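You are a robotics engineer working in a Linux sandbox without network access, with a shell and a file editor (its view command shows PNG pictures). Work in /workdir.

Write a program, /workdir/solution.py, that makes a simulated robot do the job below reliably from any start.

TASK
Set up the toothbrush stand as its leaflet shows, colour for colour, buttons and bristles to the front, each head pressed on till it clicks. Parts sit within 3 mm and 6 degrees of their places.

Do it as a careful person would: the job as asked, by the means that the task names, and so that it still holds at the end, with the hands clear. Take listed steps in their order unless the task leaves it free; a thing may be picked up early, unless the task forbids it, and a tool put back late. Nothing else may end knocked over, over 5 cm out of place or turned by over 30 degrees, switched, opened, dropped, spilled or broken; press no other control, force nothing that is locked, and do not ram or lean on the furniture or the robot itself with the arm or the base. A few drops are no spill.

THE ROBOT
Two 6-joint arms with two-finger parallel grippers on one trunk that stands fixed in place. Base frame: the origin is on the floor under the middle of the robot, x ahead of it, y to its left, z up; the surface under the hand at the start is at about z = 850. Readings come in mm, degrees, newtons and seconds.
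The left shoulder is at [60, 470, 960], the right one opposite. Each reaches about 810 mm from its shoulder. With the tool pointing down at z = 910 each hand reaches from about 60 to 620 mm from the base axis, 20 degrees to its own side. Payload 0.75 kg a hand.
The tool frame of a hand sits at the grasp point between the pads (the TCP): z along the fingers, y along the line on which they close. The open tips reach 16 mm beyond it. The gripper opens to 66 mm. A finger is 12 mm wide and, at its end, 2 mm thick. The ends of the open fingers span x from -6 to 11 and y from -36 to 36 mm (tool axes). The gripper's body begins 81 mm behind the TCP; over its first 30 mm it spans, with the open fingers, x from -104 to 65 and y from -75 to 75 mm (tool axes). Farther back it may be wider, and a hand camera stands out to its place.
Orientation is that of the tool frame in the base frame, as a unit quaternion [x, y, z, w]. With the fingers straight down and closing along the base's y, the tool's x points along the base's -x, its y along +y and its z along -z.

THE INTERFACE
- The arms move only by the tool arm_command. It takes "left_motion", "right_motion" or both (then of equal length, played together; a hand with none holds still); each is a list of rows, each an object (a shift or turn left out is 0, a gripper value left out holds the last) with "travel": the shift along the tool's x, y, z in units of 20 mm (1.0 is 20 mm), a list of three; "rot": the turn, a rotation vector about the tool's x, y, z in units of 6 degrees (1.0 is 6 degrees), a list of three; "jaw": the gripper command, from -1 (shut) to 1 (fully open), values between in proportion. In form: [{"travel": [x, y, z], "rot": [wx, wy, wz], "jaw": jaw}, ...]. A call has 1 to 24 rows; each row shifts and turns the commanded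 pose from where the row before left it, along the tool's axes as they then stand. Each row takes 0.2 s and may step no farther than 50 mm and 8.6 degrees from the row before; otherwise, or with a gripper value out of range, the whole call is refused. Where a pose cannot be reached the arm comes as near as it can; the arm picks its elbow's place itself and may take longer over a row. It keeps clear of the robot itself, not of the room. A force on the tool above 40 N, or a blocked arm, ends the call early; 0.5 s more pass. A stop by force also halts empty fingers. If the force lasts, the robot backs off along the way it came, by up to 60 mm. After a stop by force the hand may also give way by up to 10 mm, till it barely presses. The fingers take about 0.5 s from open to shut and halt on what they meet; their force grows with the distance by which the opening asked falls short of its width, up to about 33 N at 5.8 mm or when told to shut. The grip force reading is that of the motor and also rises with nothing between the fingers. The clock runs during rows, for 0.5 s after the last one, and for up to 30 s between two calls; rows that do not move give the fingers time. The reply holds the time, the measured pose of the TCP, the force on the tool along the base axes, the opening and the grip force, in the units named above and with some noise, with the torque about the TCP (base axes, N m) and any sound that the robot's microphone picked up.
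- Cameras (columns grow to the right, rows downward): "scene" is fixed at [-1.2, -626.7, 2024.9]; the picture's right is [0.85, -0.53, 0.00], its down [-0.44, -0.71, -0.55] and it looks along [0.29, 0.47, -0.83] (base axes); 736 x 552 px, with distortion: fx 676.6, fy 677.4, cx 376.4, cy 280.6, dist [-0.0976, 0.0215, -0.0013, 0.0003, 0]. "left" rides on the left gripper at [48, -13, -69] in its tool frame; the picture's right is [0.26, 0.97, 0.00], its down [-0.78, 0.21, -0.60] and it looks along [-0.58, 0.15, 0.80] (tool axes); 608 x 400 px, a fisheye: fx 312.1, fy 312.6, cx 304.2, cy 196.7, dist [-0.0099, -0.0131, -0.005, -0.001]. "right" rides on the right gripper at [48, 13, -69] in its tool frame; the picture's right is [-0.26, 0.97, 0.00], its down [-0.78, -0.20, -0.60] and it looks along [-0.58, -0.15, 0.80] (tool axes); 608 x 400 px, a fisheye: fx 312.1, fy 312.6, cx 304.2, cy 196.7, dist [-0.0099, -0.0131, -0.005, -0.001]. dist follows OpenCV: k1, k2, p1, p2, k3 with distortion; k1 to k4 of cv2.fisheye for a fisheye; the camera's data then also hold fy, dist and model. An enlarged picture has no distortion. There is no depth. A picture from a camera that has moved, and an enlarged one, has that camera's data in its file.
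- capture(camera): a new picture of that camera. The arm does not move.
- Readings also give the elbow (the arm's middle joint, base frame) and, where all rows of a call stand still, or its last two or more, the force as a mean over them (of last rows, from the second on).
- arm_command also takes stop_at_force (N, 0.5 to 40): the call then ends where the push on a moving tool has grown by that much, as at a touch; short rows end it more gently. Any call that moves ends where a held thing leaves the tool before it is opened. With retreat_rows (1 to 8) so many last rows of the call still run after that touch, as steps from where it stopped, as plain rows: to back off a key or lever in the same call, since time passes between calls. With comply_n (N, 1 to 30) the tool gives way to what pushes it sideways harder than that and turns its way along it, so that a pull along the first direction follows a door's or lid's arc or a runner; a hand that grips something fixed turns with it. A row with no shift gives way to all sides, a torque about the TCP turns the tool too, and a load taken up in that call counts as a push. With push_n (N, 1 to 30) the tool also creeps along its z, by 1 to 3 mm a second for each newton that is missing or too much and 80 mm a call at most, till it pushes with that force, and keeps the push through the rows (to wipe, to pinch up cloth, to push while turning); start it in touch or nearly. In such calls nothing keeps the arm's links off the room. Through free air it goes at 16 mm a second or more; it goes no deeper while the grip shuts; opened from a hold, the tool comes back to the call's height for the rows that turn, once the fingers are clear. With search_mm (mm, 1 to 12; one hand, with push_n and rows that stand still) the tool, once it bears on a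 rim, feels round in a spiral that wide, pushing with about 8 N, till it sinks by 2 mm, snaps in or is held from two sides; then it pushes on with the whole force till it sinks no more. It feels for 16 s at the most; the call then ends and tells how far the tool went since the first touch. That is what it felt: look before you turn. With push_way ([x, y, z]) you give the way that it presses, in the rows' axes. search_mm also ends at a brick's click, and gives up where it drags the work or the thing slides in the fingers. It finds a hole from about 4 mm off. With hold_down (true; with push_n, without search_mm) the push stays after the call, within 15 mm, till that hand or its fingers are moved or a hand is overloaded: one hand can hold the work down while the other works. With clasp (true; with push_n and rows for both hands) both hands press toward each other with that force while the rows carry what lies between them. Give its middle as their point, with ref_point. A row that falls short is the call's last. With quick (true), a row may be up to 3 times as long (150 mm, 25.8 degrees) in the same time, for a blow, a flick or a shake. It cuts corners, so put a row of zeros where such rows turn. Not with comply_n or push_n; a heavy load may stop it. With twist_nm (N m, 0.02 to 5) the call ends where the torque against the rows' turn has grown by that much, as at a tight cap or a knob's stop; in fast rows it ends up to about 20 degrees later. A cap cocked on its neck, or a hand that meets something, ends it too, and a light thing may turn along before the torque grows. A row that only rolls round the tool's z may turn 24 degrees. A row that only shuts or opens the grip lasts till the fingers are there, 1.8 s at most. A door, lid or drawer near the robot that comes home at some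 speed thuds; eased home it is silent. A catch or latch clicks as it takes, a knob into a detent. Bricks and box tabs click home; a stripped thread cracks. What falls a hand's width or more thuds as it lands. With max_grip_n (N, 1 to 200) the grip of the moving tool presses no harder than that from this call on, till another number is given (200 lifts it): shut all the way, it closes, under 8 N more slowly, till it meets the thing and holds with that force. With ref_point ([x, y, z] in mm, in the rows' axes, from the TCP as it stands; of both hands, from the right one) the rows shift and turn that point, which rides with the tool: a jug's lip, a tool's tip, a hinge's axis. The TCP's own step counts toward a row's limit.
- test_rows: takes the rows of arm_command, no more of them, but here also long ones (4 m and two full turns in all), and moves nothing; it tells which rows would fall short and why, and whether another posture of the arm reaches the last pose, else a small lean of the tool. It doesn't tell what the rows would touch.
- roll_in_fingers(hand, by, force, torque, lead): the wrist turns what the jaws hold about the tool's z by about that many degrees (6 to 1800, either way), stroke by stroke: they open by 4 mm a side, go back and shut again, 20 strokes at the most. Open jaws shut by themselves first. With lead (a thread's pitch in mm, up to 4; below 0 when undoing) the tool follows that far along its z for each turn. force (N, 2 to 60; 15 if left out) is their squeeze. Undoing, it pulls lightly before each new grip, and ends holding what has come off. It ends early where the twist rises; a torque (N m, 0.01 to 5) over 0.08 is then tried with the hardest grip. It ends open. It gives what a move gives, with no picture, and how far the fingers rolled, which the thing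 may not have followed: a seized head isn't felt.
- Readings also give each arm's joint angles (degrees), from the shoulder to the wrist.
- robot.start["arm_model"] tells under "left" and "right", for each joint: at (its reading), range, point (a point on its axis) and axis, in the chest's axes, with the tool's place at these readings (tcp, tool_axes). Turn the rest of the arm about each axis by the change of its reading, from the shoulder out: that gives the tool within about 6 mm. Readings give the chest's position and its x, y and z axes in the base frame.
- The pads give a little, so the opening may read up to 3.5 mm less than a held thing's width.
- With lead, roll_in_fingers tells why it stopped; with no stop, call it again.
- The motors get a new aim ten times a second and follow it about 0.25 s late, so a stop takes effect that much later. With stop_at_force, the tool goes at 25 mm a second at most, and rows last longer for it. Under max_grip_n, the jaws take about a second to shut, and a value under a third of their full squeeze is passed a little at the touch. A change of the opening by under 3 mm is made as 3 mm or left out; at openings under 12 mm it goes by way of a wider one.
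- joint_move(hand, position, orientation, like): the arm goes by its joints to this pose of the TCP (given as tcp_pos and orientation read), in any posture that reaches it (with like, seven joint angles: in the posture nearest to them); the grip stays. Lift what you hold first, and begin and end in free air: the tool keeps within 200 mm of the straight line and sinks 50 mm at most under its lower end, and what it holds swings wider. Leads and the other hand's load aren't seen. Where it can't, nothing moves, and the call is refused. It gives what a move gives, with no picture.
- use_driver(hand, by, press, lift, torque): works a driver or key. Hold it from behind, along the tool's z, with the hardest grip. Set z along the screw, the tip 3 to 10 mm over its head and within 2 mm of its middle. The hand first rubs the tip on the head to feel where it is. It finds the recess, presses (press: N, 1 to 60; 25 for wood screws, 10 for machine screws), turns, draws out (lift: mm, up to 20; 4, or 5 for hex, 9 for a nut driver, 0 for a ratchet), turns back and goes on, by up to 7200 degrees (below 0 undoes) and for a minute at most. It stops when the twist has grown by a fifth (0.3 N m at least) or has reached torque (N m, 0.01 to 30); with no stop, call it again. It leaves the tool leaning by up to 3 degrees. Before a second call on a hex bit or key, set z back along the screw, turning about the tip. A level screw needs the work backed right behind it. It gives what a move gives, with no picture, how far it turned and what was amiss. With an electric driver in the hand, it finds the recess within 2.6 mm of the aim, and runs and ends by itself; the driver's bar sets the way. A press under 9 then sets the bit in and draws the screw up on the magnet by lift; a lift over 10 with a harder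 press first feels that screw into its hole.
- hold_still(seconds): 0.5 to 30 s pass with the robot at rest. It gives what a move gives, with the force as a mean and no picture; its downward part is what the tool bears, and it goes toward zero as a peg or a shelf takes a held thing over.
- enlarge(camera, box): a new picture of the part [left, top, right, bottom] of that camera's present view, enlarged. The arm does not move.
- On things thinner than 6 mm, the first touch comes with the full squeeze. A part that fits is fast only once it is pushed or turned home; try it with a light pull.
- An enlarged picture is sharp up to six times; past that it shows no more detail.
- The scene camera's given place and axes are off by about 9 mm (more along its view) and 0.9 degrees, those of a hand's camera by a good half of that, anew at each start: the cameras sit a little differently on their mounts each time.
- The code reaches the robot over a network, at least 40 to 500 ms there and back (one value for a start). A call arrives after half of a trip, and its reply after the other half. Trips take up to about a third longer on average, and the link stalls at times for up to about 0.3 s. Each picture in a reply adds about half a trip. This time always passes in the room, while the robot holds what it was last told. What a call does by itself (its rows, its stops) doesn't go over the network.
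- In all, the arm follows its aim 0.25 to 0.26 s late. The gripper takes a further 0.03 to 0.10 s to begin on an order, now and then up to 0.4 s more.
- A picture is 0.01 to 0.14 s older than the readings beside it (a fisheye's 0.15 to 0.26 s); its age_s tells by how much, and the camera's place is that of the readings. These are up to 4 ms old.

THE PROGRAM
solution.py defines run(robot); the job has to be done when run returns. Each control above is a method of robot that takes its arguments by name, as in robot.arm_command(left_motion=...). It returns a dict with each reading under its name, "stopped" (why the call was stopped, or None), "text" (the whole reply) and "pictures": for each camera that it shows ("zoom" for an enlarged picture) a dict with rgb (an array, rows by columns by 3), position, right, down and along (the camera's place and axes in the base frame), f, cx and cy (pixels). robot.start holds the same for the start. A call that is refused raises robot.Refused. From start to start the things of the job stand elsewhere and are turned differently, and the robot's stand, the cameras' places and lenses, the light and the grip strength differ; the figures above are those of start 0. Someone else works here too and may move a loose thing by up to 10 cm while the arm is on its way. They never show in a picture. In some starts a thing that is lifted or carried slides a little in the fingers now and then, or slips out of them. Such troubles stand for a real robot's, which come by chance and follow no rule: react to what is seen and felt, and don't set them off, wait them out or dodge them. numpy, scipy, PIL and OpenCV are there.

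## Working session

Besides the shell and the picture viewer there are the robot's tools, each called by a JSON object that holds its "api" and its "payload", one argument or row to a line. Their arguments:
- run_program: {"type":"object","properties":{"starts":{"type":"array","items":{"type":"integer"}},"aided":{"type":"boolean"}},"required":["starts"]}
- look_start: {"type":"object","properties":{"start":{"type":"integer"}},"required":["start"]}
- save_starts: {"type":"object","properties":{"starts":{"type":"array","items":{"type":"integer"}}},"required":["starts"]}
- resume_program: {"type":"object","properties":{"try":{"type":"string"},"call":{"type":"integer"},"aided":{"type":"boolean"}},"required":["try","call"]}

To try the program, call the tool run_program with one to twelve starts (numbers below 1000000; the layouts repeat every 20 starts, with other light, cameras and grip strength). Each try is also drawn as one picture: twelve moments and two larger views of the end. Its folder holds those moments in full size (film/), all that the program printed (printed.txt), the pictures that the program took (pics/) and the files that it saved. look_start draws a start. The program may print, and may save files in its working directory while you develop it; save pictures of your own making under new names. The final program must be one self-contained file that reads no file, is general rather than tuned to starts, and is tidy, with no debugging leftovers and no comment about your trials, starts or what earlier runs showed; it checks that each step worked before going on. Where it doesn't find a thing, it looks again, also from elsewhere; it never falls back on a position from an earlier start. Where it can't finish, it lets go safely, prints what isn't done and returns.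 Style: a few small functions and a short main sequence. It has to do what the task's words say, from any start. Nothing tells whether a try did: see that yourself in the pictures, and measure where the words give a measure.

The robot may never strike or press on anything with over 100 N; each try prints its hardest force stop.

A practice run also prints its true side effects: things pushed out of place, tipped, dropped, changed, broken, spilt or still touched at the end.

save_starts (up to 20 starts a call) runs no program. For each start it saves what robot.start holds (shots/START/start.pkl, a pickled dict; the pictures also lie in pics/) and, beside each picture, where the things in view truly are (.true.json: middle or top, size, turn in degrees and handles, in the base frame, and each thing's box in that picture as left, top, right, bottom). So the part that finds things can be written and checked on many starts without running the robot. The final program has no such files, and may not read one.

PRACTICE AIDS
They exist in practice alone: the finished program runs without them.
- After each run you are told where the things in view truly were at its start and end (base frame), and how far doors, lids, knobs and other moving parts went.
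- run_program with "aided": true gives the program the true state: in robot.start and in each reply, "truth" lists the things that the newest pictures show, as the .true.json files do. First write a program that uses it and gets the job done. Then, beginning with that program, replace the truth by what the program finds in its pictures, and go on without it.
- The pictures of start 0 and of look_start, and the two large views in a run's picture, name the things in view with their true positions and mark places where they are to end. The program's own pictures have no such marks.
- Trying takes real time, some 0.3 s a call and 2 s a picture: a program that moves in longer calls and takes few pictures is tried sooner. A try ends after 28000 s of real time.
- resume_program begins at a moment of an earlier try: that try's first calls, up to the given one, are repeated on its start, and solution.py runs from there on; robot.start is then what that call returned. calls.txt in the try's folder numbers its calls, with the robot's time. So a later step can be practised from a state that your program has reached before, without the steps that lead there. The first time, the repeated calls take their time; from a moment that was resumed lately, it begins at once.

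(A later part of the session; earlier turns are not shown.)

```bash
cd /workdir; cat src/j_pick.py
```

```text
from i_base import *  # DEV

# ---------------------------------------------------------------- bringing a part to its place

class Way:
    """How a sort of part is handled.

    It is gripped at one of the heights and tilts, from one of the sides (azimuth: width), at a depth along the fingers.
    Its fit begins at the height entry over its seat, it is free of all at the height clear, and it is let go at drop.
    On the way in it may stray by play, it can be steered for the depth loose, and it is drawn to its host's back by nestle.
    Once in, it is urged on till it stays behind the aim by patience. Fingers nearer than least have lost it.
    """

    def __init__(self, heights, tilts, sides, entry, clear=None, drop=0.0, depth=7.0, aside=((0, 0, 0),) * 2, squeeze=200,
                 play=8, loose=4, nestle=0.0, patience=13, least=14, turns=False):
        self.heights, self.tilts, self.depth, self.aside, self.squeeze = heights, tilts, depth, aside, squeeze
        self.sides = sides if isinstance(sides, dict) else dict.fromkeys(range(0, 360, 10), sides)
        self.entry, self.clear, self.drop = entry, clear or entry, drop
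        self.play, self.loose, self.nestle, self.patience, self.least, self.turns = play, loose, nestle, patience, least, turns


WAYS = {"bar": Way([13], range(20, 56, 5), {0: 44, 90: 40, 180: 44, 270: 40}, 4.3, 8, depth=12, aside=((-42, 0, 0), (2.5, 32.5, 3.5))),
        "handle": Way([62, 80, 114], range(30, 71, 5), 27.8, 18, least=2, turns=True),
        "ring": Way([4.8], range(20, 56, 5), 22, 9, 29, drop=4, depth=11.5, squeeze=12, play=2, patience=7),
        "head": Way([16], range(35, 71, 5), {22.5 + 45 * k: 14.1 for k in range(8)}, 20, patience=10, least=3, turns=True),
        "cover": Way([17], range(10, 71, 5), dict.fromkeys(range(0, 360, 90), 20.6), 21.7, depth=9, squeeze=10, loose=22, nestle=2.2,
                     patience=8),
        "cup": Way([40, 60], range(30, 71, 5), 53, 7.7, squeeze=10),
        "tube": Way([29], range(40, 71, 5), 30.8, 15.5, squeeze=12, least=3),
        "floss": Way([30, 38], range(20, 66, 5), {0: 18, 90: 41.8, 180: 18, 270: 41.8}, 11.4, squeeze=20, least=10)}
HOPELESS = 14  # the cost of a grip that won't do
VANTAGES = (0, 45), (0, 45), (20, 60), (-25, 35), (0, 60), (35, 40), (-20, 60)  # turn and tilt of the watching hand, try by try


class Job:
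    """A part, the arm that brings it and its seat: on a host or, with no host, a spot in the room."""

    def __init__(self, world, arm, thing, host, seat):
        self.world, self.arm, self.thing, self.host, self.seat = world, arm, thing, host, seat
        self.way, self.helper, self.origin = WAYS[thing.name.split()[-1]], world.other(arm), thing.pose
        self.cost = self.plan()

    @property
    def goal(self):
        return self.host.pose @ self.seat if self.host else self.seat

    @property
    def snaps(self):
        return self.thing.shape is HEAD and self.host is not None

    @property
    def unclicked(self):
        return self.snaps and not self.arm.clicked

    def loosen_host(self, amount):
        if self.host:
            self.host.loosen(amount, amount)

    def hand(self, height):
        """The tool's pose that holds the part at a height over its seat."""
        return self.goal @ shift(z=height) @ inv(self.thing.local)

    def plan(self):
        """Choose the grip, and the turn of the part in its seat, that suit both ends of the way best.

        A part that has fallen may be taken with the very fingertips; if it lies, it has to be stood up first.
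        """
        world, arm, thing, way = self.world, self.arm, self.thing, self.way
        if self.host and lies(thing.pose):
            return HOPELESS
        ends = settled(thing.pose), self.goal @ shift(z=way.drop)
        hosts = [self.host, world.base] if self.host else []
        others = world.obstacles([world.left, world.right, thing, *hosts])

        def grip(height, tilt, depth, side):
            return pose(rz(side * DEG)) @ aimed(way.aside[side % 180 > 0] + height * UP, 0, tilt * DEG) @ shift(-2.3, 0, -depth)

        @functools.cache
        def posture(end, *hold):
            T = ends[end] @ grip(*hold)
            path = [arm.reach(P) for P in (T, T @ shift(z=-20), T @ shift(z=-45), shift(z=way.clear - way.drop + 10) @ T)]
            if any(q is None for q in path) or abs(T[2, 1]) > 0.4:
                return path, np.inf
            return path, 3 * max(map(strain, path)) ** 2 + end * (max(55 - path[3][2] / DEG, 0) / 12) ** 2 + 10 * abs(T[2, 1])

        @functools.cache
        def crowding(end, width, *hold):
            path, floor = posture(end, *hold)[0], min(TRAY, apply(ends[end], thing.shape.points)[:, 2].min())
            own = [(thing.shape, ends[end])] + [(host.shape, host.pose) for host in hosts]
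            near, far = world.room(arm, path[:3], width, own, floor=floor).min(), world.room(arm, path, width, others, floor=0).min()
            return 3 * np.exp(-near / 2) + 5 * np.exp(-far / 5)

        choices, depths = [], [way.depth] + [way.depth + 3, 14.5] * thing.fallen
        for height, tilt, depth, side in itertools.product(way.heights, way.tilts, depths, way.sides):
            failures = sum(hand is arm and abs(wrap(side - s, 360)) < 15 for hand, s in thing.failed_grips)
            oddness = ((tilt - np.mean(way.tilts)) / 40) ** 2 + (depth - way.depth) / 3 + failures
            for turn in range(0, 360, round(thing.kind.period / DEG) or 10):
                holds = (0, height, tilt, depth, side), (1, height, tilt, depth, (side + turn) % 360)
                choices.append((sum(posture(*h)[1] for h in holds) + oddness, holds, turn))
        best = HOPELESS, None, 0
        for cost, holds, turn in sorted(choices):
            if cost > best[0]:
                break
            width = min(way.sides[holds[0][-1]] + MARGIN, 66)
            best = min(best, (cost + sum(crowding(h[0], width, *h[1:]) for h in holds), holds, turn), key=lambda b: b[0])
        self.chosen = best  # DEV
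        if best[1]:
            self.side = best[1][0][-1]
            self.grip, self.width = grip(*best[1][0][1:]), way.sides[self.side]
            self.seat = self.seat @ pose(rz(best[2] * DEG))
        return best[0]

    def grasp(self):
        """Come up to the part along the fingers, looking on the way, and shut them on it."""
        world, arm, thing = self.world, self.arm, self.thing
        world.park(self.helper)
        arm.jaws(self.width + MARGIN)
        world.move(arm, settled(thing.pose) @ self.grip @ shift(z=-45))
        for back in (22, 0):
            if world.look(arm).seen[thing] is False and not thing.placed:
                raise Lost(f"the {thing.name} has moved")
            arm.settle(settled(thing.pose) @ self.grip @ shift(z=-back), 1 + back / 10)
        arm.jaws(0, max_grip_n=self.way.squeeze)
        note("grip", arm.width, self.width)  # DEV
        if not -6 < arm.width - self.width < 4:
            raise Lost(f"the fingers missed the {thing.name}")
        thing.attach(arm.tool)
        arm.held, arm.clicked, thing.placed, self.opening = thing, False, False, arm.width
        thing.loosen(1, 1.5)

    def feel_held(self):
        """True if the fingers have closed further on the part."""
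        if self.arm.width < self.way.least:
            raise Lost(f"the {self.thing.name} has slipped out")
        return self.arm.width < self.opening - 2.5

    def follow_held(self):
        """See how the part sits in the fingers."""
        if self.feel_held():
            self.world.view(self.arm).find_held(self.thing)
            self.opening = self.arm.width
        self.thing.slip(0.15)
        self.world.look(self.arm)

    def off(self):
        """Where the part's foot is, from its seat."""
        return self.thing.pose[:3, 3] - self.goal[:3, 3]

    def twist(self):
        return wrap(heading((inv(self.goal) @ self.thing.pose)[:, 0]), self.thing.kind.period or 1e-9)

    def funnel(self, height):
        """Where the foot should be at a height: on a slope that leads into the fit."""
        way = self.way
        aside = self.arm.slope(self.hand(way.entry))[:2] * max(height - way.entry - 1, 0)
        aside *= min(1, way.play / (norm(aside) + 1e-9))
        if self.host:
            aside += self.host.pose[:2, 1] * np.interp(way.entry - height, (4, 14), (0, way.nestle))
        return np.r_[aside, height]

    def over(self, height):
        return shift(*self.funnel(height)) @ self.hand(0)

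    def watch(self, point):
        """Enlarged views of a point from both hands: those of them that show the part."""
        self.arm.tool.forget(0.7, doubt(0.8, 0.3))
        self.thing.loosen(0.3, (0.8, 0.8, 0.6))
        self.loosen_host(0.2)
        views = [self.world.look(arm, point, 25 + self.thing.shape.high[0]) for arm in (self.arm, self.helper)]
        note("rel", offset(self.goal, self.thing.pose) / doubt(1, 1))  # DEV
        return [view for view in views if view.seen[self.thing]]

    def watch_mouth(self):
        return self.watch(apply(self.goal, (self.way.entry + 4) * UP))

    def watch_face(self):
        """The same views of the part's upper end, which tell its turn."""
        thing = self.thing
        thing.loosen(0, (0, 0, 2.5 * self.way.turns))
        views = self.watch(apply(thing.pose, 0.72 * thing.shape.high[2] * UP))
        if self.way.turns and not any([view.see_tufts(thing) for view in views]) and self.arm.held:
            for view in views:
                view.find_turn(thing)
        return views

    def bring(self):
        """Take the part over its seat; if it slips on the way, see how it hangs then and go on."""
        self.follow_held()
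        note("held", offset(inv(self.grip), self.thing.local) / doubt(1, 1))  # DEV
        try:
            self.world.move(self.arm, self.over(self.way.clear + 24))
        except Stuck:
            if not self.feel_held():
                raise
        if self.feel_held():
            self.bring()

    def post_helper(self, turn, tilt):
        """Have the other hand watch the seat from the side."""
        azimuth = heading(self.arm.tool.pose[:, 2]) + (self.arm.side * 90 + turn) * DEG
        mouth = apply(self.goal, self.way.entry * UP)
        self.world.visit(self.helper, self.world.viewpoints(self.helper, mouth, 250, azimuth, tilt * DEG, [self.thing, self.host]))

    def centre(self):
        """Shift the part across the arm, where the waist's friction holds it back, till it is in line with its seat."""
        across = rz(self.arm.q[0])[:, 1]
        for _ in range(7):
            miss = (self.funnel(self.off()[2]) - self.off()) @ across
            if abs(miss) < 0.7:
                return
            self.arm.slide(np.copysign(np.clip(abs(miss), 1, 2.5), miss) * across)

    def lower(self, height, step, patience=np.inf):
        """Come down to a height in steps; false if the part stays behind by more than patience."""
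        lag, trace = 0, []
        for _ in range(20):
            if self.feel_held() or self.off()[2] <= height or lag > patience:
                break
            if 0.8 < self.off()[2] - self.way.entry < 11 and lag < 2:
                self.centre()
            now = self.off()
            aside = (self.funnel(now[2] - step) - self.funnel(now[2]) + 0.6 * (self.funnel(now[2]) - now)) * (1, 1, 0)
            self.arm.slide(aside * (now[2] > self.way.entry - self.way.loose) - step * UP)
            lag = max(lag + step + self.off()[2] - now[2], 0) * (now[2] < self.way.entry + 2.5)
            trace.append(rz(-self.arm.q[0]) @ self.off() - self.way.entry * UP)  # DEV
        note("lower", *trace)  # DEV
        return self.off()[2] <= height

    def enter(self):
        """Lower the part from over its seat; true if it goes in. A head is faced first, as it would turn its handle along."""
        world, arm, way = self.world, self.arm, self.way
        arm.tool.forget(0.7, doubt(0.8, 0.3))
        self.follow_held()
        if world.look(self.helper).seen[world.base] is False and self.host:
            see_base(world, self.helper)
            world.park(self.helper)
            world.move(arm, self.over(way.clear + 24))
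            self.post_helper(*VANTAGES[0])
        if self.snaps:
            self.align()
        arm.follow(arm.line(self.over(way.clear + 16), 3))
        self.lower(way.entry + 9, 4)
        arm.hang_free()
        self.watch_mouth()
        if not self.lower(way.entry - 3.3, 2.5, 8):
            return False
        self.lower(12 if self.snaps else way.drop + 2.5, 3.5, way.patience)
        note("down", offset(self.goal, self.thing.pose) / doubt(1, 1), arm.force)  # DEV
        return self.is_in()

    def is_in(self):
        if self.goal[2, 3] > TABLE + 100:
            self.loosen_host(0.6)
        return bool(self.watch_mouth()) and norm(self.off()[:2]) < 6 and self.off()[2] < (16 if self.snaps else self.way.drop + 4.2)

    def align(self):
        """Turn the part, at the height where it is, to face the front."""
        for _ in range(3):
            self.watch_face()
            if abs(self.twist()) < 1.3 * DEG:
                return
            self.arm.follow(self.arm.line(self.over(self.off()[2]), 3), free=False)

    def press(self):
        """Push straight down, harder and harder, till it clicks."""
        arm, q = self.arm, self.arm.q
        point, aim, trim, start = self.thing.pose[:3, 3], arm.aim, np.zeros(6), arm.tool.pose
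        for force in (5, 10, 14, 18, 22, 26, 30):
            trim += 0.7 * (arm.joints(shift(z=arm.tool.pose[2, 3] - start[2, 3]) @ start) - arm.q)
            done = arm.clicked or arm.send(arm.rows(np.linspace(arm.aim, aim + arm.give(q, -force * UP, point) + trim, 4)[1:]) + [{}])
            note("press", force, offset(self.goal, self.thing.pose) / doubt(1, 1), arm.force, arm.width)  # DEV
            if arm.clicked or not done or self.off()[2] < -4:
                break
        arm.send(arm.rows(np.linspace(arm.aim, arm.q - arm.sag(arm.q) + arm.bias, 6)[1:]) + [{}])

    def seat_it(self):
        """Face or press the part as its sort needs; true if it may be let go."""
        if not self.snaps:
            if self.way.turns and self.host:
                self.align()
            self.lower(self.way.drop + 0.3, 1.2, 2.5)
            return True
        self.watch_face()
        if abs(self.twist()) > 4.5 * DEG:
            return False
        self.lower(2.5, 3.5, 7)
        self.press()
        return self.arm.clicked or self.is_in()

    def release(self):
        arm, thing = self.arm, self.thing
        arm.follow([arm.q], free=False)
        arm.jaws(self.width + MARGIN)
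        thing.reset(self.host, self.seat @ pose(rz(self.twist()), 4 * UP * self.unclicked), doubt(1.5, (2.5, 2.5, 3)))
        arm.held, thing.placed, thing.fallen = None, self.host is not None, False
        arm.follow(arm.line(arm.tool.pose @ shift(z=-50)))
        self.loosen_host(0.4)

    def insert(self, is_in=False):
        for vantage in VANTAGES:
            self.post_helper(*vantage)
            if (is_in or self.enter()) and self.seat_it():
                return self.release()
            note("AGAIN")  # DEV
            self.arm.follow(self.arm.line(self.over(self.way.clear + 24)))
            self.thing.slip(0.25)
            is_in = False
        raise Stuck(f"the {self.thing.name} doesn't go in")

    def sits(self):
        """Look whether the part sits as it should."""
        seen = self.world.look(self.arm).seen[self.thing]
        seen = bool(self.watch_face()) or seen
        note("END", self.thing.name, seen, self.arm.clicked, offset(self.goal, self.thing.pose) / doubt(1, 1))  # DEV
        note("truth", self)  # DEV
        if self.snaps and self.arm.clicked:
            return True
        if not seen:
            raise Lost(f"the {self.thing.name} isn't in its place")
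        return not self.snaps and norm(self.off()) < 2.4 and abs(self.twist()) < 3.5 * DEG and lean(inv(self.goal) @ self.thing.pose) < 4 * DEG

    def check(self):
        """Take the part again and set it right as long as it doesn't sit well; a head is then pressed by its neck."""
        if self.unclicked:
            self.grip, self.width = shift(z=11) @ self.grip, 13
        for _ in range(3 if self.snaps else 2):
            if self.sits():
                return
            self.grasp()
            self.post_helper(*VANTAGES[0])
            self.watch_mouth()
            self.arm.follow(self.arm.line(self.over(9 if self.snaps else self.off()[2]), 3), free=False)
            self.insert(is_in=True)
        if not self.sits() and self.snaps:
            raise Lost("the head hasn't clicked")

    def give_up(self):
        """Open the hand and draw it back from a part that isn't where it should be."""
        arm, thing = self.arm, self.thing
        if arm.held:
            below = self.goal if norm(self.off()[:2]) < 10 else shift(*thing.pose[:2, 3], TRAY)
            thing.reset(None, below, doubt(2, 2))
            thing.turn_known = thing.turn_known and not self.way.turns
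        elif thing.placed:
            thing.loosen(3, 15)
        thing.attach(None)
        thing.fallen = thing.fallen or thing.placed or arm.held is thing
        arm.held, thing.placed = None, False
        arm.jaws(self.width + MARGIN)
        arm.follow(arm.line(shift(z=15) @ arm.tool.pose @ shift(z=-40)))

    def do(self):
        """True if the part got to its seat; if not, the hand is empty again."""
        note("plan", self.thing.name, self.arm.hand, round(self.cost, 1), self.chosen[1:])  # DEV
        try:
            self.grasp()
            self.arm.follow(self.arm.line(shift(z=35) @ self.arm.tool.pose))
            note("lifted", self)  # DEV
            self.bring()
            self.insert()
            if self.host:
                self.check()
            note("mark", self.world, self.thing.name)  # DEV
            return True
        except Stuck as trouble:
            print(f"Once more: {trouble}.")
            note("LOST", trouble)  # DEV
            self.thing.failed_grips.append((self.arm, self.side))
            if self.arm.held and not isinstance(trouble, Lost):
                self.host, self.seat = None, settled(self.origin)
                self.world.park(self.helper)
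                self.bring()
                self.insert()
            elif isinstance(trouble, Lost) or self.thing.placed and self.unclicked:
                self.give_up()
            return self.thing.placed
```

```bash
cd /workdir; cat src/k_main.py src/c_parts.py
```

```text
from j_pick import *  # DEV

# ---------------------------------------------------------------- the job

BRUSHES = ("pink", "green", 65), ("white", "blue", -65), ("black", "yellow", 0)  # handle, ring and place along the bar
POCKETS = ("cup", CUP_AT), ("tube", TUBE_AT), ("floss", FLOSS_AT)


def easiest(world, things, host, seat):
    return min((Job(world, arm, thing, host, seat) for arm in (world.left, world.right) for thing in things), key=lambda job: job.cost)


def relay(world, things, host, seat, limit):
    """The job that sets one of the things down where a second grip gets it to the seat for less than the limit."""
    best = None
    for thing in things:
        start, others = thing.local, world.obstacles([world.left, world.right, thing])
        room = np.min([shape.distance(apply(inv(T), world.spots + 12 * UP)) for shape, T in others], 0)
        spots = [world.spots[i] for i in np.argsort(-room)[:8] if room[i] > thing.shape.high[0] + 12]
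        for spot, turn in itertools.product(spots, np.arange(0, thing.kind.period or 1, (thing.kind.period or 4) / 4)):
            there = pose(rz(turn), spot)
            thing.local = there
            second = easiest(world, [thing], host, seat).cost
            thing.local = start
            if second < limit:
                job = easiest(world, [thing], None, there)
                if max(job.cost, second) < limit:
                    best, limit = job, max(job.cost, second)
            if limit < 2.5:
                return best
    return best


def put(world, word, host, seat):
    """Bring a part of a sort to a seat, with a change of grip on the way if no one grip suits both ends."""
    for thing in world.named(word):  # DEV
        if thing.placed and thing.parent is host and norm(thing.local[:3, 3] - seat[:3, 3]) < 9:  # DEV
            return thing  # DEV
    things = [thing for thing in world.named(word) if not thing.placed]
    for _ in range(6):
        for thing in things:
            locate(world, thing)
        job = direct = easiest(world, things, host, seat)
        if direct.cost > 6:
            job = relay(world, things, host, seat, direct.cost - 2) or direct
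        if job.cost >= HOPELESS:
            raise Stuck(f"the {word} is out of reach")
        if job.do() and job is direct:
            return job.thing
        things = [job.thing]
    raise Stuck(f"the {word} can't be put in its place")


def yaw_on(thing, host):
    return heading((inv(host.pose) @ thing.pose)[:, 0])


def look_from_front(world, height):
    """A view of the stand from each hand."""
    point = apply(world.base.pose, (*ROW, height))
    for arm in (world.left, world.right):
        world.visit(arm, world.viewpoints(arm, point, 250, -30 * arm.side * DEG, 50 * DEG, world.things))
    return [world.look(arm) for arm in (world.left, world.right)]


def true_up(world, handle):
    """Turn a handle in the bar, if need be, so that it faces the front with any head that it bears."""
    heads = [head for head in world.named("head") if head.parent is handle]
    look_from_front(world, 150)
    handle.loosen(0.2, (0.3, 0.3, 3))
    for arm in (world.left, world.right):
        world.look(arm, apply(handle.pose, 98 * UP), 30).find_turn(handle)
    for arm, head in itertools.product((world.left, world.right), heads):
        head.loosen(0.1, (0.1, 0.1, 1.5))
        world.look(arm, apply(head.pose, 55 * UP), 32).see_tufts(head)
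    yaws = np.array([yaw_on(thing, world.base) for thing in (handle, *heads)])
    note("yaws", handle.name, yaws / DEG)  # DEV
    if np.abs(yaws).max() > 3.8 * DEG and abs(yaws.mean()) > 2 * DEG:
        job = easiest(world, [handle], handle.parent, handle.local @ pose(rz(-yaws.mean())))
        if job.cost < HOPELESS:
            try:
                job.grasp()
                job.insert(is_in=True)
            except Stuck:
                job.arm.jaws(job.width + MARGIN)


def look_around(world):
    if world.fixtures:  # DEV
        return  # DEV
    on_the_left = [thing for thing in world.things if thing.name.endswith(("bar", "handle", "ring"))]
    for arm, things in ((world.right, [t for t in world.things if t not in on_the_left]), (world.left, on_the_left)):
        world.park(world.other(arm))
        calibrate(world, arm)
        survey(world, arm, things)
    for arm in (world.left, world.right):
        survey(world, arm, world.things)
    note("unknown", [t.name for t in world.things if not t.known])  # DEV
    furnish(world)
    note("mark", world, "surveyed")  # DEV


def face_base(world):
    if world.named("bar")[0].placed:  # DEV
        return  # DEV
    if norm(world.named("bar")[0].pose[:2, 3] - world.pivot[:2]) < 170:
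        put(world, "bar", None, world.bar_spot)
    turn_base(world)
    slide_base(world, world.site)
    note("mark", world, "faced")  # DEV


def set_up(world):
    base = world.base
    bar = put(world, "bar", base, shift(*ROW, DECK))
    bar.local = bar.local @ pose(rz(np.pi * (bar.local[0, 0] < 0)))
    handles = [put(world, f"{colour} handle", bar, shift(x)) for colour, _, x in BRUSHES]
    for k in (0, 2, 1):
        put(world, f"{BRUSHES[k][1]} ring", handles[k], shift(z=136))
    for handle in handles:
        if any(t.placed for t in world.named("head")):  # DEV
            break  # DEV
        true_up(world, handle)
    heads = [put(world, "head", handles[k], pose(rz(-0.7 * yaw_on(handles[k], base)), 145 * UP)) for k in (1, 2, 0)]
    for handle in handles:
        if any(t.placed for t in world.named("cover")):  # DEV
            break  # DEV
        true_up(world, handle)
    note("mark", world, "trued")  # DEV
    for head in heads:
        put(world, "cover", head, shift(0, -3.9, 54.3) @ pose(rz(-yaw_on(head, base) / 2)))
    for word, at in POCKETS:
        put(world, word, base, shift(*at, DECK))


def inspect(world):
    """Look whether all is still in its place; the covers answer for the heads under them."""
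    views = look_from_front(world, 110)
    for thing in world.things[1:]:
        answers = [view.seen[thing] for view in views]
        thing.placed = thing.shape is HEAD or any(answers) or False not in answers


def let_go(world, arm):
    """Set down what a hand still holds, and take the hand away."""
    if arm.held:
        arm.slide((TABLE - 10 - arm.held.pose[2, 3]) * UP, stop_at_force=10)
        arm.jaws(66)
        arm.held = None
        arm.follow(arm.line(arm.tool.pose @ shift(z=-50)))
    world.park(arm)


def run(robot):
    world = World(robot)
    world = note("world", world) or world  # DEV
    try:
        look_around(world)
        face_base(world)
        set_up(world)
        inspect(world)
    except (Stuck, robot.Refused) as trouble:
        note("FAIL", __import__("traceback").format_exc())  # DEV
        print(f"Stopped: {trouble}.")
    for arm in (world.left, world.right):
        with contextlib.suppress(Stuck, robot.Refused):
            let_go(world, arm)
    undone = [thing.name for thing in world.things[1:] if not thing.placed]
    print("Not in place: " + ", ".join(undone) if undone else "The stand is set up.")
from b_solid import *  # DEV

# ---------------------------------------------------------------- the kit (mm; z up from the foot, front towards -y)

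def turned(colour, *profile, **options):
    return Solid(lathe(*profile, **options), colour, creases=False)


def sleeve(colour, inner, outer, z0, z1, at=(0, 0)):
    return Solid(lathe((outer, z0), (outer, z1), at=at), colour, [lathe((inner, z0), (inner, z1), at=at)])


def fence(x, y, wall, z1, at):
    return Solid(block(x + wall, y + wall, DECK, z1, at), "grey", [block(x, y, DECK, z1, at)])


def oval(x, y, z):
    return lathe((1, z)) * (x, y, 1)


def handle_shape(colour):
    button = [(x, -y, z) for x, z, _ in lathe((5.05, 0), at=(0, 98), n=20) for y in (np.sqrt(14 ** 2 - x ** 2), 14.7)]
    return Shape(Solid(lathe((13, 0), (13.9, 0.9), (13.9, 123.5), (11, 136)), colour),
                 turned(colour, (6.45, 136), (6.45, 144.1), (5.55, 145)),
                 turned("steel", (2.15, 145), (2.15, 164.3), (1.55, 164.9), n=16),
                 Solid(button, "button", creases=False))


def finger(side, rear):
    """The end of a finger, or all of it, when the jaws are shut."""
    sections = [(16.5, -2.6, 7.2, 0, 1.6), (-30, -19.4, 16.1, 4.6, 22.5)]
    if rear:
        sections = [(-27, -18.8, 16, 4, 21.7), (-45, -27, 27, 5.5, 26), (-55, -30, 28, 6, 26), (-78, -24, 21, 6, 26)]
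    return np.array([(x, side * y, z) for z, x0, x1, y0, y1 in sections for x in (x0, x1) for y in (y0, y1)])


@functools.lru_cache(8)
def jaws_shape(width):
    return Shape(*[Solid(finger(side, rear) + (0, side * width / 2, 0), "" if rear else "black", creases=False)
                   for side in (1, -1) for rear in (False, True)])


BOXES = [((-38, -76, -100), (20, 76, -71), 12), ((10, -25, -108), (34, 25, -86), 10), ((30, -22, -92), (65, 22, -69), 9),
         ((-104, -22, -140), (-40, 22, -90), 14), ((-38, -40, -135), (20, 40, -100), 16), ((-32, -32, -225), (32, 32, -135), 24)]
PALM = Shape(*[Solid(list(itertools.product(*zip(low, high)))) for low, high, _ in BOXES])
DECK = 22.0
ROW, CUP_AT, TUBE_AT, FLOSS_AT = (0, 27.9), (-78, -28.9), (0, -30), (75, -30)
BASE = Shape(Solid(block(120, 60, 1.8, DECK, fillet=4.3), "cream", creases=False),
             fence(96.05, 23.1, 2.75, 26.3, ROW), fence(22.1, 10.1, 2.65, 33.4, FLOSS_AT),
             sleeve("grey", 25, 28, DECK, 29.7, CUP_AT), sleeve("grey", 16.6, 19.8, DECK, 37.5, TUBE_AT),
             *[turned("grey", (3.95, DECK), (3.95, 28.5), (3.15, 29.3), at=(x, ROW[1]), n=20) for x in (-65, 0, 65)])
BAR = Shape(Solid(block(95, 22, 0, 18), "teal", [lathe((14.45, 0), (14.45, 18), at=(x, 0)) for x in (-65, 0, 65)]))
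HEAD = Shape(turned("white", (7.65, 0), (7.65, 20.9), (4.05, 36)), turned("white", (3.65, 36), (3.65, 57), n=20),
             Solid(block(6.1, 3.1, 54.8, 76, (0, 0.55), 2.5), "white", creases=False),
             Solid(block(4.8, 4.5, 57.1, 74.3, (0, -6.5)), "white", creases=False),
             Solid(block(1.6, 4.6, 56.9, 74.5, (0, -6.6)), "bristle", creases=False), error=doubt(0.12, (0.1, 0.1, 3)))
BLUE_TUFTS = np.array([(x, y, z) for x in (-1.2, 0, 1.2)
                       for y, z in [(-11.25, z) for z in np.linspace(58.8, 73.3, 5)] + [(y, 74.55) for y in (-4, -7, -10)]])
TUFTS = Shape(*[Solid([(x + u, y, z + v) for v, u, _ in lathe((1.5, 0), n=6) for y in (-11.5, -11.45)], colour, creases=False)
                for x, colour in ((-3.8, "white"), (0, "bristle"), (3.8, "white")) for z in 58.45 + 3 * np.arange(6)],
              error=doubt((0.05, 0.7, 0.7), 0.1))
COVER = Shape(Solid(block(10.3, 10.3, 0, 23.7), "slate", creases=False))
CUP = Shape(Solid(lathe((24, 0), (28, 80), n=48), "orange", [lathe((21.3, 3), (25.2, 80), n=48)]))
TUBE = Shape(turned("mint", (16, 0), (16, 19.1)), Solid(oval(15.4, 15.4, 19.1).tolist() + oval(15.4, 15.4, 24.9).tolist(), "white"),
             Solid(np.vstack([oval(15.4, 15.4, 24.9), oval(19.7, 9.8, 69.2)]), "mint"),
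             Solid(np.vstack([oval(19.7, 9.8, 69.2), oval(23.6, 0.8, 124)]), "white"))
TUBE_SIDE = Shape(*TUBE.solids, error=doubt(0.12, (0.1, 0.1, 12)))  # only a view from above tells the tube's turn
FLOSS = Shape(Solid(block(20.9, 9, 0, 48, fillet=4.9), "purple", creases=False), error=doubt(0.35, 0.3))
COLLAR = Shape(Solid(lathe((19, 0), (19, 19), n=12)))
LEAFLET = Shape(Solid([(x, y, z) for x, z in ((0, 0), (0, 10), (110, 330), (200, 330), (200, 0)) for y in (-240, 240)]))


class Kind:
    """A sort of part: its shape, the turn after which it looks the same (0 if any), how many turns a search tries,
    how well its edges and colours have to show for a find, and at which turns about its axis it may lie."""

    def __init__(self, shape, period, tries, edges, colour, rolls=(), level=TABLE + 4):
        self.shape, self.period, self.tries = shape, period * DEG, tries
        self.edges, self.colour, self.rolls, self.level = edges, colour, rolls, level

    def rests(self, fallen):
        """The ways in which it may stand or, after a fall, lie, with its middle over the origin."""
        turns = [rz(self.period * k / self.tries - np.pi / 2) for k in range(self.tries)]
        if not fallen:
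            return [pose(R, self.level * UP) for R in turns]
        ways = np.linspace(0, 2 * np.pi, 4 * int(self.shape.radius / 8 + 4), endpoint=False)
        turns += [rz(way) @ ry(np.pi / 2) @ rz(roll * DEG) for way in ways for roll in self.rolls]
        body = self.shape.solids[0]
        return [pose(R, (*-(R @ body.middle)[:2], TABLE + 4 - (body.points @ R[2]).min())) for R in turns]


KINDS = {"base": Kind(BASE, 360, 48, 0.62, 0.4, level=TABLE), "bar": Kind(BAR, 180, 15, 0.72, 0.35),
         "cup": Kind(CUP, 0, 1, 0.7, 0.25, [0]), "tube": Kind(TUBE, 180, 6, 0.68, 0.3, [90]), "floss": Kind(FLOSS, 180, 6, 0.7, 0.45),
         "cover": Kind(COVER, 90, 3, 0.76, 0.48), "head": Kind(HEAD, 360, 6, 0.67, 0.55, [22.5, 157.5, 202.5, 270, 337.5]),
         **{f"{c} handle": Kind(handle_shape(c), 360, 1, 0.55, 0.6, [0]) for c in ("white", "black", "pink")},
         **{f"{c} ring": Kind(Shape(sleeve(c, 6.75, 11, 0, 8.8)), 0, 1, 0.68, 0.16, level=TABLE + 10) for c in ("blue", "yellow", "green")}}
```

```bash
cd /workdir; cat src/h_survey.py src/i_base.py src/e_arm.py
```

```text
from g_plan import *  # DEV

# ---------------------------------------------------------------- finding things

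def sees(world, arm, point, distance, azimuth, tilt, skip=()):
    world.visit(arm, world.viewpoints(arm, point, distance, azimuth, tilt, skip))
    return world.look(arm)


def find_fingers(world, view):
    """Tie a camera to the fingers that it shows."""
    jaws = world.probe
    jaws.reset(view.arm.tool, np.eye(4), doubt(0.25, 0.2))
    jaws.shape = view.jaws
    fit, J = view.fit(jaws, [])
    note("track", view, jaws, fit)  # DEV
    if fit.edges > 0.55:
        world.belief.absorb(fit, J)


def calibrate(world, arm):
    """Find the base and view it from several sides, which tells how the arm truly stands."""
    base, side = world.base, arm.side
    for x, y, azimuth in ((420, 0, -35), (440, -70, -35), (400, 70, -20), (480, 0, -60), (370, -60, -10)):
        view = sees(world, arm, np.array([x, y * side, TABLE]), 370, azimuth * side * DEG, 10 * DEG, world.things)
        found = view.seen.get(base) or view.find(base)
        note("view", view)  # DEV
        if found:
            break
    else:
        raise Stuck("the base isn't to be seen")
    for distance, azimuth, tilt in ((300, -65, 0), (290, -35, 35), (300, 5, 15)):
        view = sees(world, arm, base.middle, distance, azimuth * side * DEG, tilt * DEG, [base])
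    find_fingers(world, view)


def survey(world, arm, things):
    """Search an arm's side of the table till the things are found."""
    for x, y, azimuth, tilt in ((440, 250, -10, 10), (420, 360, 10, 10), (350, 220, -20, 0), (520, 270, -50, 0), (380, 70, -30, 0),
                                (520, 350, 20, 10), (330, 340, 20, 10), (430, 470, 0, 0), (500, 150, -30, 20), (400, 280, 45, 25)):
        missing = [t for t in things if not t.known]
        if not missing:
            return
        world.park(world.other(arm))
        view = sees(world, arm, np.array([x, y * arm.side, TABLE]), 370, azimuth * arm.side * DEG, tilt * DEG, world.things)
        for thing in missing:
            view.find(thing)
        note("view", view)  # DEV


def furnish(world):
    """Work out from the parts where the trays' collars and the leaflet stand, and where the base has room."""
    if not all(thing.known for thing in world.things):
        raise Stuck("not all parts are to be seen")
    handles, heads = (np.array(sorted((t.pose[:3, 3] for t in world.named(word)), key=lambda p: p[1])) for word in ("handle", "head"))
    trays = [pose(rz(heading(row[2] - row[0]) - np.pi / 2), (*row.mean(0)[:2], TRAY)) for row in (handles, heads)]
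    world.fixtures += [(COLLAR, shift(x, y, TABLE)) for x, y, _ in [*handles, apply(trays[1], (154, -33, 0))]]
    world.spots = np.vstack([apply(trays[0], [(-72, y, 0) for y in (-60, 0, 60)]),
                             apply(trays[1], [(x, y, 0) for x in (-15, 40, 95) for y in (-90, -30, 30, 75)])])
    world.bar_spot = trays[0] @ pose(rz(np.pi / 2), (-72, 0, 0))
    x, left, right = np.median(handles[:, 0]), handles[0, 1] - 46, heads[2, 1] + 42
    middle, spare = (left + right) / 2, max((left - right) / 2 - BASE.radius - 14, 0)
    y = np.clip(-25, middle - spare, middle + spare)
    world.pivot, world.site = np.array([x - 20, middle, TABLE]), np.array([x - 80, y, TABLE])
    world.fixtures.append((LEAFLET, shift(max(x + 140, apply(world.base.pose, BASE.points)[:, 0].max()), middle, TABLE)))


def locate(world, thing):
    """Look at a part from near by, and from other sides till it is clear where it is and which way it faces."""
    thing.loosen((3, 3, 0.3), (0.2, 0.2, 3))
    for azimuth in (-10, -45, 25, -70, 55):
        arm = world.left if thing.middle[1] > world.site[1] else world.right
        world.park(world.other(arm))
        view = sees(world, arm, thing.middle, 230, azimuth * arm.side * DEG, 35 * DEG, [thing])
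        if view.seen[thing]:
            if not thing.turn_known and not lies(thing.pose):
                world.look(arm, thing.middle, thing.shape.radius).find_turn(thing)
            if thing.turn_known or lies(thing.pose):
                return
        elif view.seen[thing] is False or thing.fallen:
            thing.known = False
            view.find(thing)
            note("view", view)  # DEV
            for hand in (arm, world.other(arm)):
                survey(world, hand, [thing])
            note("MOVED", thing.name, thing.known, thing.pose[:3, 3], thing.pose[:3, 2])  # DEV
            if not thing.known:
                break
    raise Stuck(f"the {thing.name} isn't clearly to be seen")
from h_survey import *  # DEV

# ---------------------------------------------------------------- facing the base towards the robot

FACING = -np.pi / 2
MARGIN = 14  # how much wider than a part the jaws open
DRAG, DOWN = 10.0, 2.5  # N that it takes to slide the base, and that keep the fingers from riding up


def across(at, height, side, tilt):
    """The hand in the base's axes, with its lowest corners across a pocket."""
    return aimed((*at, DECK + height), side * DEG, tilt * DEG) @ shift(-7.2, 0, -16.5)


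def best_hold(world, holds, width, poses, leads):
    """The arm, hold and path that take the base through most of the poses; the hand turns ahead by the leads."""
    others, best = world.obstacles([world.left, world.right, world.base]), (2, None)

    def free(arm, T, hand):
        q = arm.reach(T @ hand)
        return q is not None and strain(q) < 0.7 and world.room(arm, [q], width, others)[0] > 4

    for arm, hold in itertools.product((world.left, world.right), holds):
        hands = [shift(z=45) @ hold] + [pose(rz(lead) @ hold[:3, :3], hold[:3, 3]) for lead in leads]
        steps = list(itertools.takewhile(lambda s: free(arm, *s), zip(poses[:1] + poses, hands)))
        path = [arm.joints(T @ hand) for T, hand in steps]
        if path:
            merit = len(path) - max(map(strain, path)) - 10 * abs(lean(hold) - 155 * DEG)
            best = max(best, (merit, (arm, hold, path[1:])), key=lambda b: b[0])
    if not best[1]:
        raise Stuck("the base's pockets are out of reach")
    return best[1]


def take_hold(world, arm, hold, span):
    """Shut the fingers on a pocket of that span; false if it isn't there."""
    world.park(world.other(arm))
    arm.jaws(span + MARGIN)
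    world.move(arm, shift(z=45) @ world.base.pose @ hold)
    for height in (16, 0):
        if world.look(arm).seen[world.base] is False:
            return False
        arm.settle(shift(z=height) @ world.base.pose @ hold, 1.2, 3)
    arm.jaws(0, max_grip_n=200)
    note("grip", arm.width)  # DEV
    return abs(arm.width - span) < 5


def stroke(world, holds, span, poses, leads, push):
    """Take the base through the poses for as long as the fingers keep their hold, then look where it has got to."""
    arm, hold, path = best_hold(world, holds, span + MARGIN, poses, leads)
    note("stroke", arm.hand, round(heading(hold[:, 2]) / DEG), round(180 - lean(hold) / DEG), len(path), len(poses))  # DEV
    if take_hold(world, arm, hold, span):
        level = arm.tool.pose[2, 3]
        for steps in np.array_split(np.arange(len(path)), len(path) // 3 + 1):
            part = [path[k] for k in steps]
            done = arm.follow(part, [arm.give(q, push - DOWN * UP, arm.place(q)[:3, 3]) for q in part], free=False)
            note("drag", steps[-1], arm.width, round(arm.tool.pose[2, 3] - level, 1), (inv(arm.place(part[-1])) @ arm.read)[:3, 3], arm.force)  # DEV
            if not done or abs(arm.width - span) > 9 or arm.tool.pose[2, 3] > level + 7:
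                break
        world.base.reset(None, poses[steps[-1]], doubt((8, 8, 0.3), (0.1, 0.1, 8)))
        arm.follow([arm.q], free=False)
    arm.jaws(span + MARGIN)
    arm.follow(arm.line(shift(z=50) @ arm.tool.pose, 12))
    see_base(world, arm)


def see_base(world, arm):
    for azimuth in (-40, -10, -70):
        view = sees(world, arm, world.base.middle, 300, azimuth * arm.side * DEG, 20 * DEG, world.things)
        if view.seen[world.base] or view.find(world.base):
            note("base", world.base.pose[:3, 3], heading(world.base.pose[:, 0]) / DEG)  # DEV
            return
    raise Stuck("the base isn't to be seen")


def slide_base(world, to):
    """Draw the base to a place by the tube's socket."""
    holds = [across(TUBE_AT, 5, side, tilt) for side in range(0, 360, 20) for tilt in (15, 25, 35, 45)]
    for _ in range(4):
        way = to - world.base.pose[:3, 3]
        if norm(way) < 16:
            return
        poses = [shift(*way * s) @ world.base.pose for s in np.linspace(0, 1, int(norm(way) / 6) + 3)]
        stroke(world, holds, 39.6, poses, np.zeros(len(poses)), DRAG * way / norm(way))


def turn_base(world):
    """Turn the base to face the robot, with the fingers on the floss pocket like a spanner on a nut."""
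    holds = [across(FLOSS_AT, 1.5, side, tilt) for side in (0, 180) for tilt in (10, 18, 25, 32, 40)]
    for _ in range(14):
        turn = wrap(FACING - heading(world.base.pose[:, 0]))
        if abs(turn) < 8 * DEG:
            return
        slide_base(world, world.pivot)
        turn = wrap(FACING - heading(world.base.pose[:, 0]))
        turns = np.r_[np.zeros(4), np.linspace(0, min(abs(turn), 60 * DEG), int(min(abs(turn) / DEG, 60) / 4) + 2)]
        leads = np.minimum(np.minimum(5 * np.arange(len(turns)), 20) * DEG + turns / 2, 32 * DEG)
        poses = [world.base.pose @ pose(rz(np.sign(turn) * a)) for a in turns]
        stroke(world, holds, 25.5, poses, np.sign(turn) * leads, 0 * UP)
from d_see import *  # DEV

# ---------------------------------------------------------------- the arms

UPPER, CROOK, FOREARM, HAND = np.hypot(300, 59.55), np.arctan2(59.55, 300), 300.0, 199.8
LOWEST, HIGHEST = np.array([[-170, -95, 30, -165, 10, -170], [170, 64, 165, 165, 120, 170]]) * DEG
STRETCH = 602.0  # the farthest that the wrist gets from the shoulder
FRICTION = np.array([0.3, 0.62, 0.38, 0.1, 0.05, 0.35]) * DEG  # how far each joint trails its aim
STIFFNESS = np.array([130, 270, 230, 45, 70, 10]) * 1000.0  # N mm per radian
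WEIGHTS = np.array([12.5, 9.2, 6.0])  # N, as borne at the elbow, the wrist and the middle of the hand


def aimed(p, azimuth, tilt):
    """The tool at p with level jaws, leaning from straight down towards the azimuth."""
    return pose(rz(azimuth) @ ry(np.pi - tilt), p)


def linkage(shoulder, q):
    """The tool's pose, and a point on each joint's axis with that axis."""
    waist = rz(q[0])
    elbow = shoulder + waist @ ry(q[1] + CROOK)[:, 2] * UPPER
    fore = waist @ ry(q[1] + q[2])
    wrist, rolled = elbow + fore[:, 2] * FOREARM, fore @ rz(q[3])
    R = rolled @ ry(q[4]) @ rz(q[5])
    axes = np.array([UP, waist[:, 1], waist[:, 1], fore[:, 2], rolled[:, 1], R[:, 2]])
    return pose(R, wrist + R[:, 2] * HAND), np.array([shoulder, shoulder, elbow, wrist, wrist, wrist]), axes


def angles(shoulder, T, flip=1):
    """The joint angles for a pose of the tool; beyond reach the elbow comes out straight."""
    wrist = T[:3, 3] - HAND * T[:3, 2] - shoulder
    d, slope = norm(wrist), np.arctan2(norm(wrist[:2]), wrist[2])
    a, b = (np.arccos(np.clip((u * u + d * d - v * v) / (2 * u * d), -1, 1)) for u, v in ((UPPER, FOREARM), (FOREARM, UPPER)))
    M = (rz(heading(wrist)) @ ry(slope + b)).T @ T[:3, :3]
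    return np.array([heading(wrist), slope - a - CROOK, a + b + CROOK, np.arctan2(flip * M[1, 2], flip * M[0, 2]),
                     flip * lean(M), np.arctan2(flip * M[2, 1], -flip * M[2, 0])])


class Motors:
    """One arm as its motors know it: what they read, and what they must be told to get somewhere."""

    def __init__(self, robot, hand):
        self.robot, self.hand, self.side = robot, hand, 1 if hand == "left" else -1
        self.shoulder = np.array([60.0, 470.0 * self.side, 960.0])
        self.bias, self.way = np.zeros(6), np.zeros(6)
        self.note(robot.start)
        self.aim = self.q - self.sag(self.q)

    def note(self, reply):
        reading = {key[len(self.hand) + 1:]: value for key, value in reply.items() if key.startswith(self.hand + "_")}
        self.read = pose(Rotation.from_quat(reading["orientation"]).as_matrix(), reading["tcp_pos"])
        self.posture = reading["joint angles"]
        self.q = angles(self.shoulder, self.read, np.copysign(1, self.posture[5]))
        self.width, self.force = reading["gripper_width"], np.array(reading["force"])

    def place(self, q):
        return linkage(self.shoulder, q)[0]

    def sag(self, q):
        T, points, axes = linkage(self.shoulder, q)
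        arms = np.array([points[2] - points[1], points[3] - points[2], 100 * T[:3, 2]]) * WEIGHTS[:, None]
        moments = np.cross(np.cumsum(arms[::-1], 0)[::-1], -UP)
        return (moments[[0, 0, 1, 2, 2, 2]] * axes).sum(1) / STIFFNESS

    def give(self, q, force, point):
        """How far the aim has to lie beyond q for the tool to push with a force at a point."""
        _, points, axes = linkage(self.shoulder, q)
        return np.cross(axes, point - points) @ force / STIFFNESS

    def aims(self, path, extra=0.0):
        """Aims that make the joints pass along a path against their sag and friction."""
        aims, last = [], self.q
        for q in path:
            self.way = np.clip((q - last) / (0.08 * DEG), -1, 1)
            aims.append(q - self.sag(q) + self.bias + self.way * FRICTION)
            last = q
        return np.add(aims, extra)

    def rows(self, aims):
        """The rows of arm_command that lead through the aims."""
        rows = []
        for aim in aims:
            A, B = self.place(self.aim), self.place(aim)
            step = offset(A, B)
            n = int(max(norm(step[:3]) / 48, norm(step[3:]) / (8.4 * DEG))) + 1
            for k in range(n):
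                travel = rot(step[3:] * k / n).T @ step[:3] / n
                rows.append({"travel": (travel / 20).tolist(), "rot": (step[3:] / n / (6 * DEG)).tolist()})
            self.aim = aim
        return rows

    def learn(self, goal):
        """Take in how far the joints that moved freely came to rest from the goal."""
        self.bias += np.where(np.abs(self.way) > 0.99, 0.4, 0.2) * (goal - self.q).clip(-0.6 * DEG, 0.6 * DEG)

    def hang_free(self):
        """The arm touches nothing, so no joint trails its aim by more than its friction."""
        lead = self.aim + self.sag(self.q) - self.bias - self.q
        self.bias += lead - lead.clip(-FRICTION, FRICTION)
```

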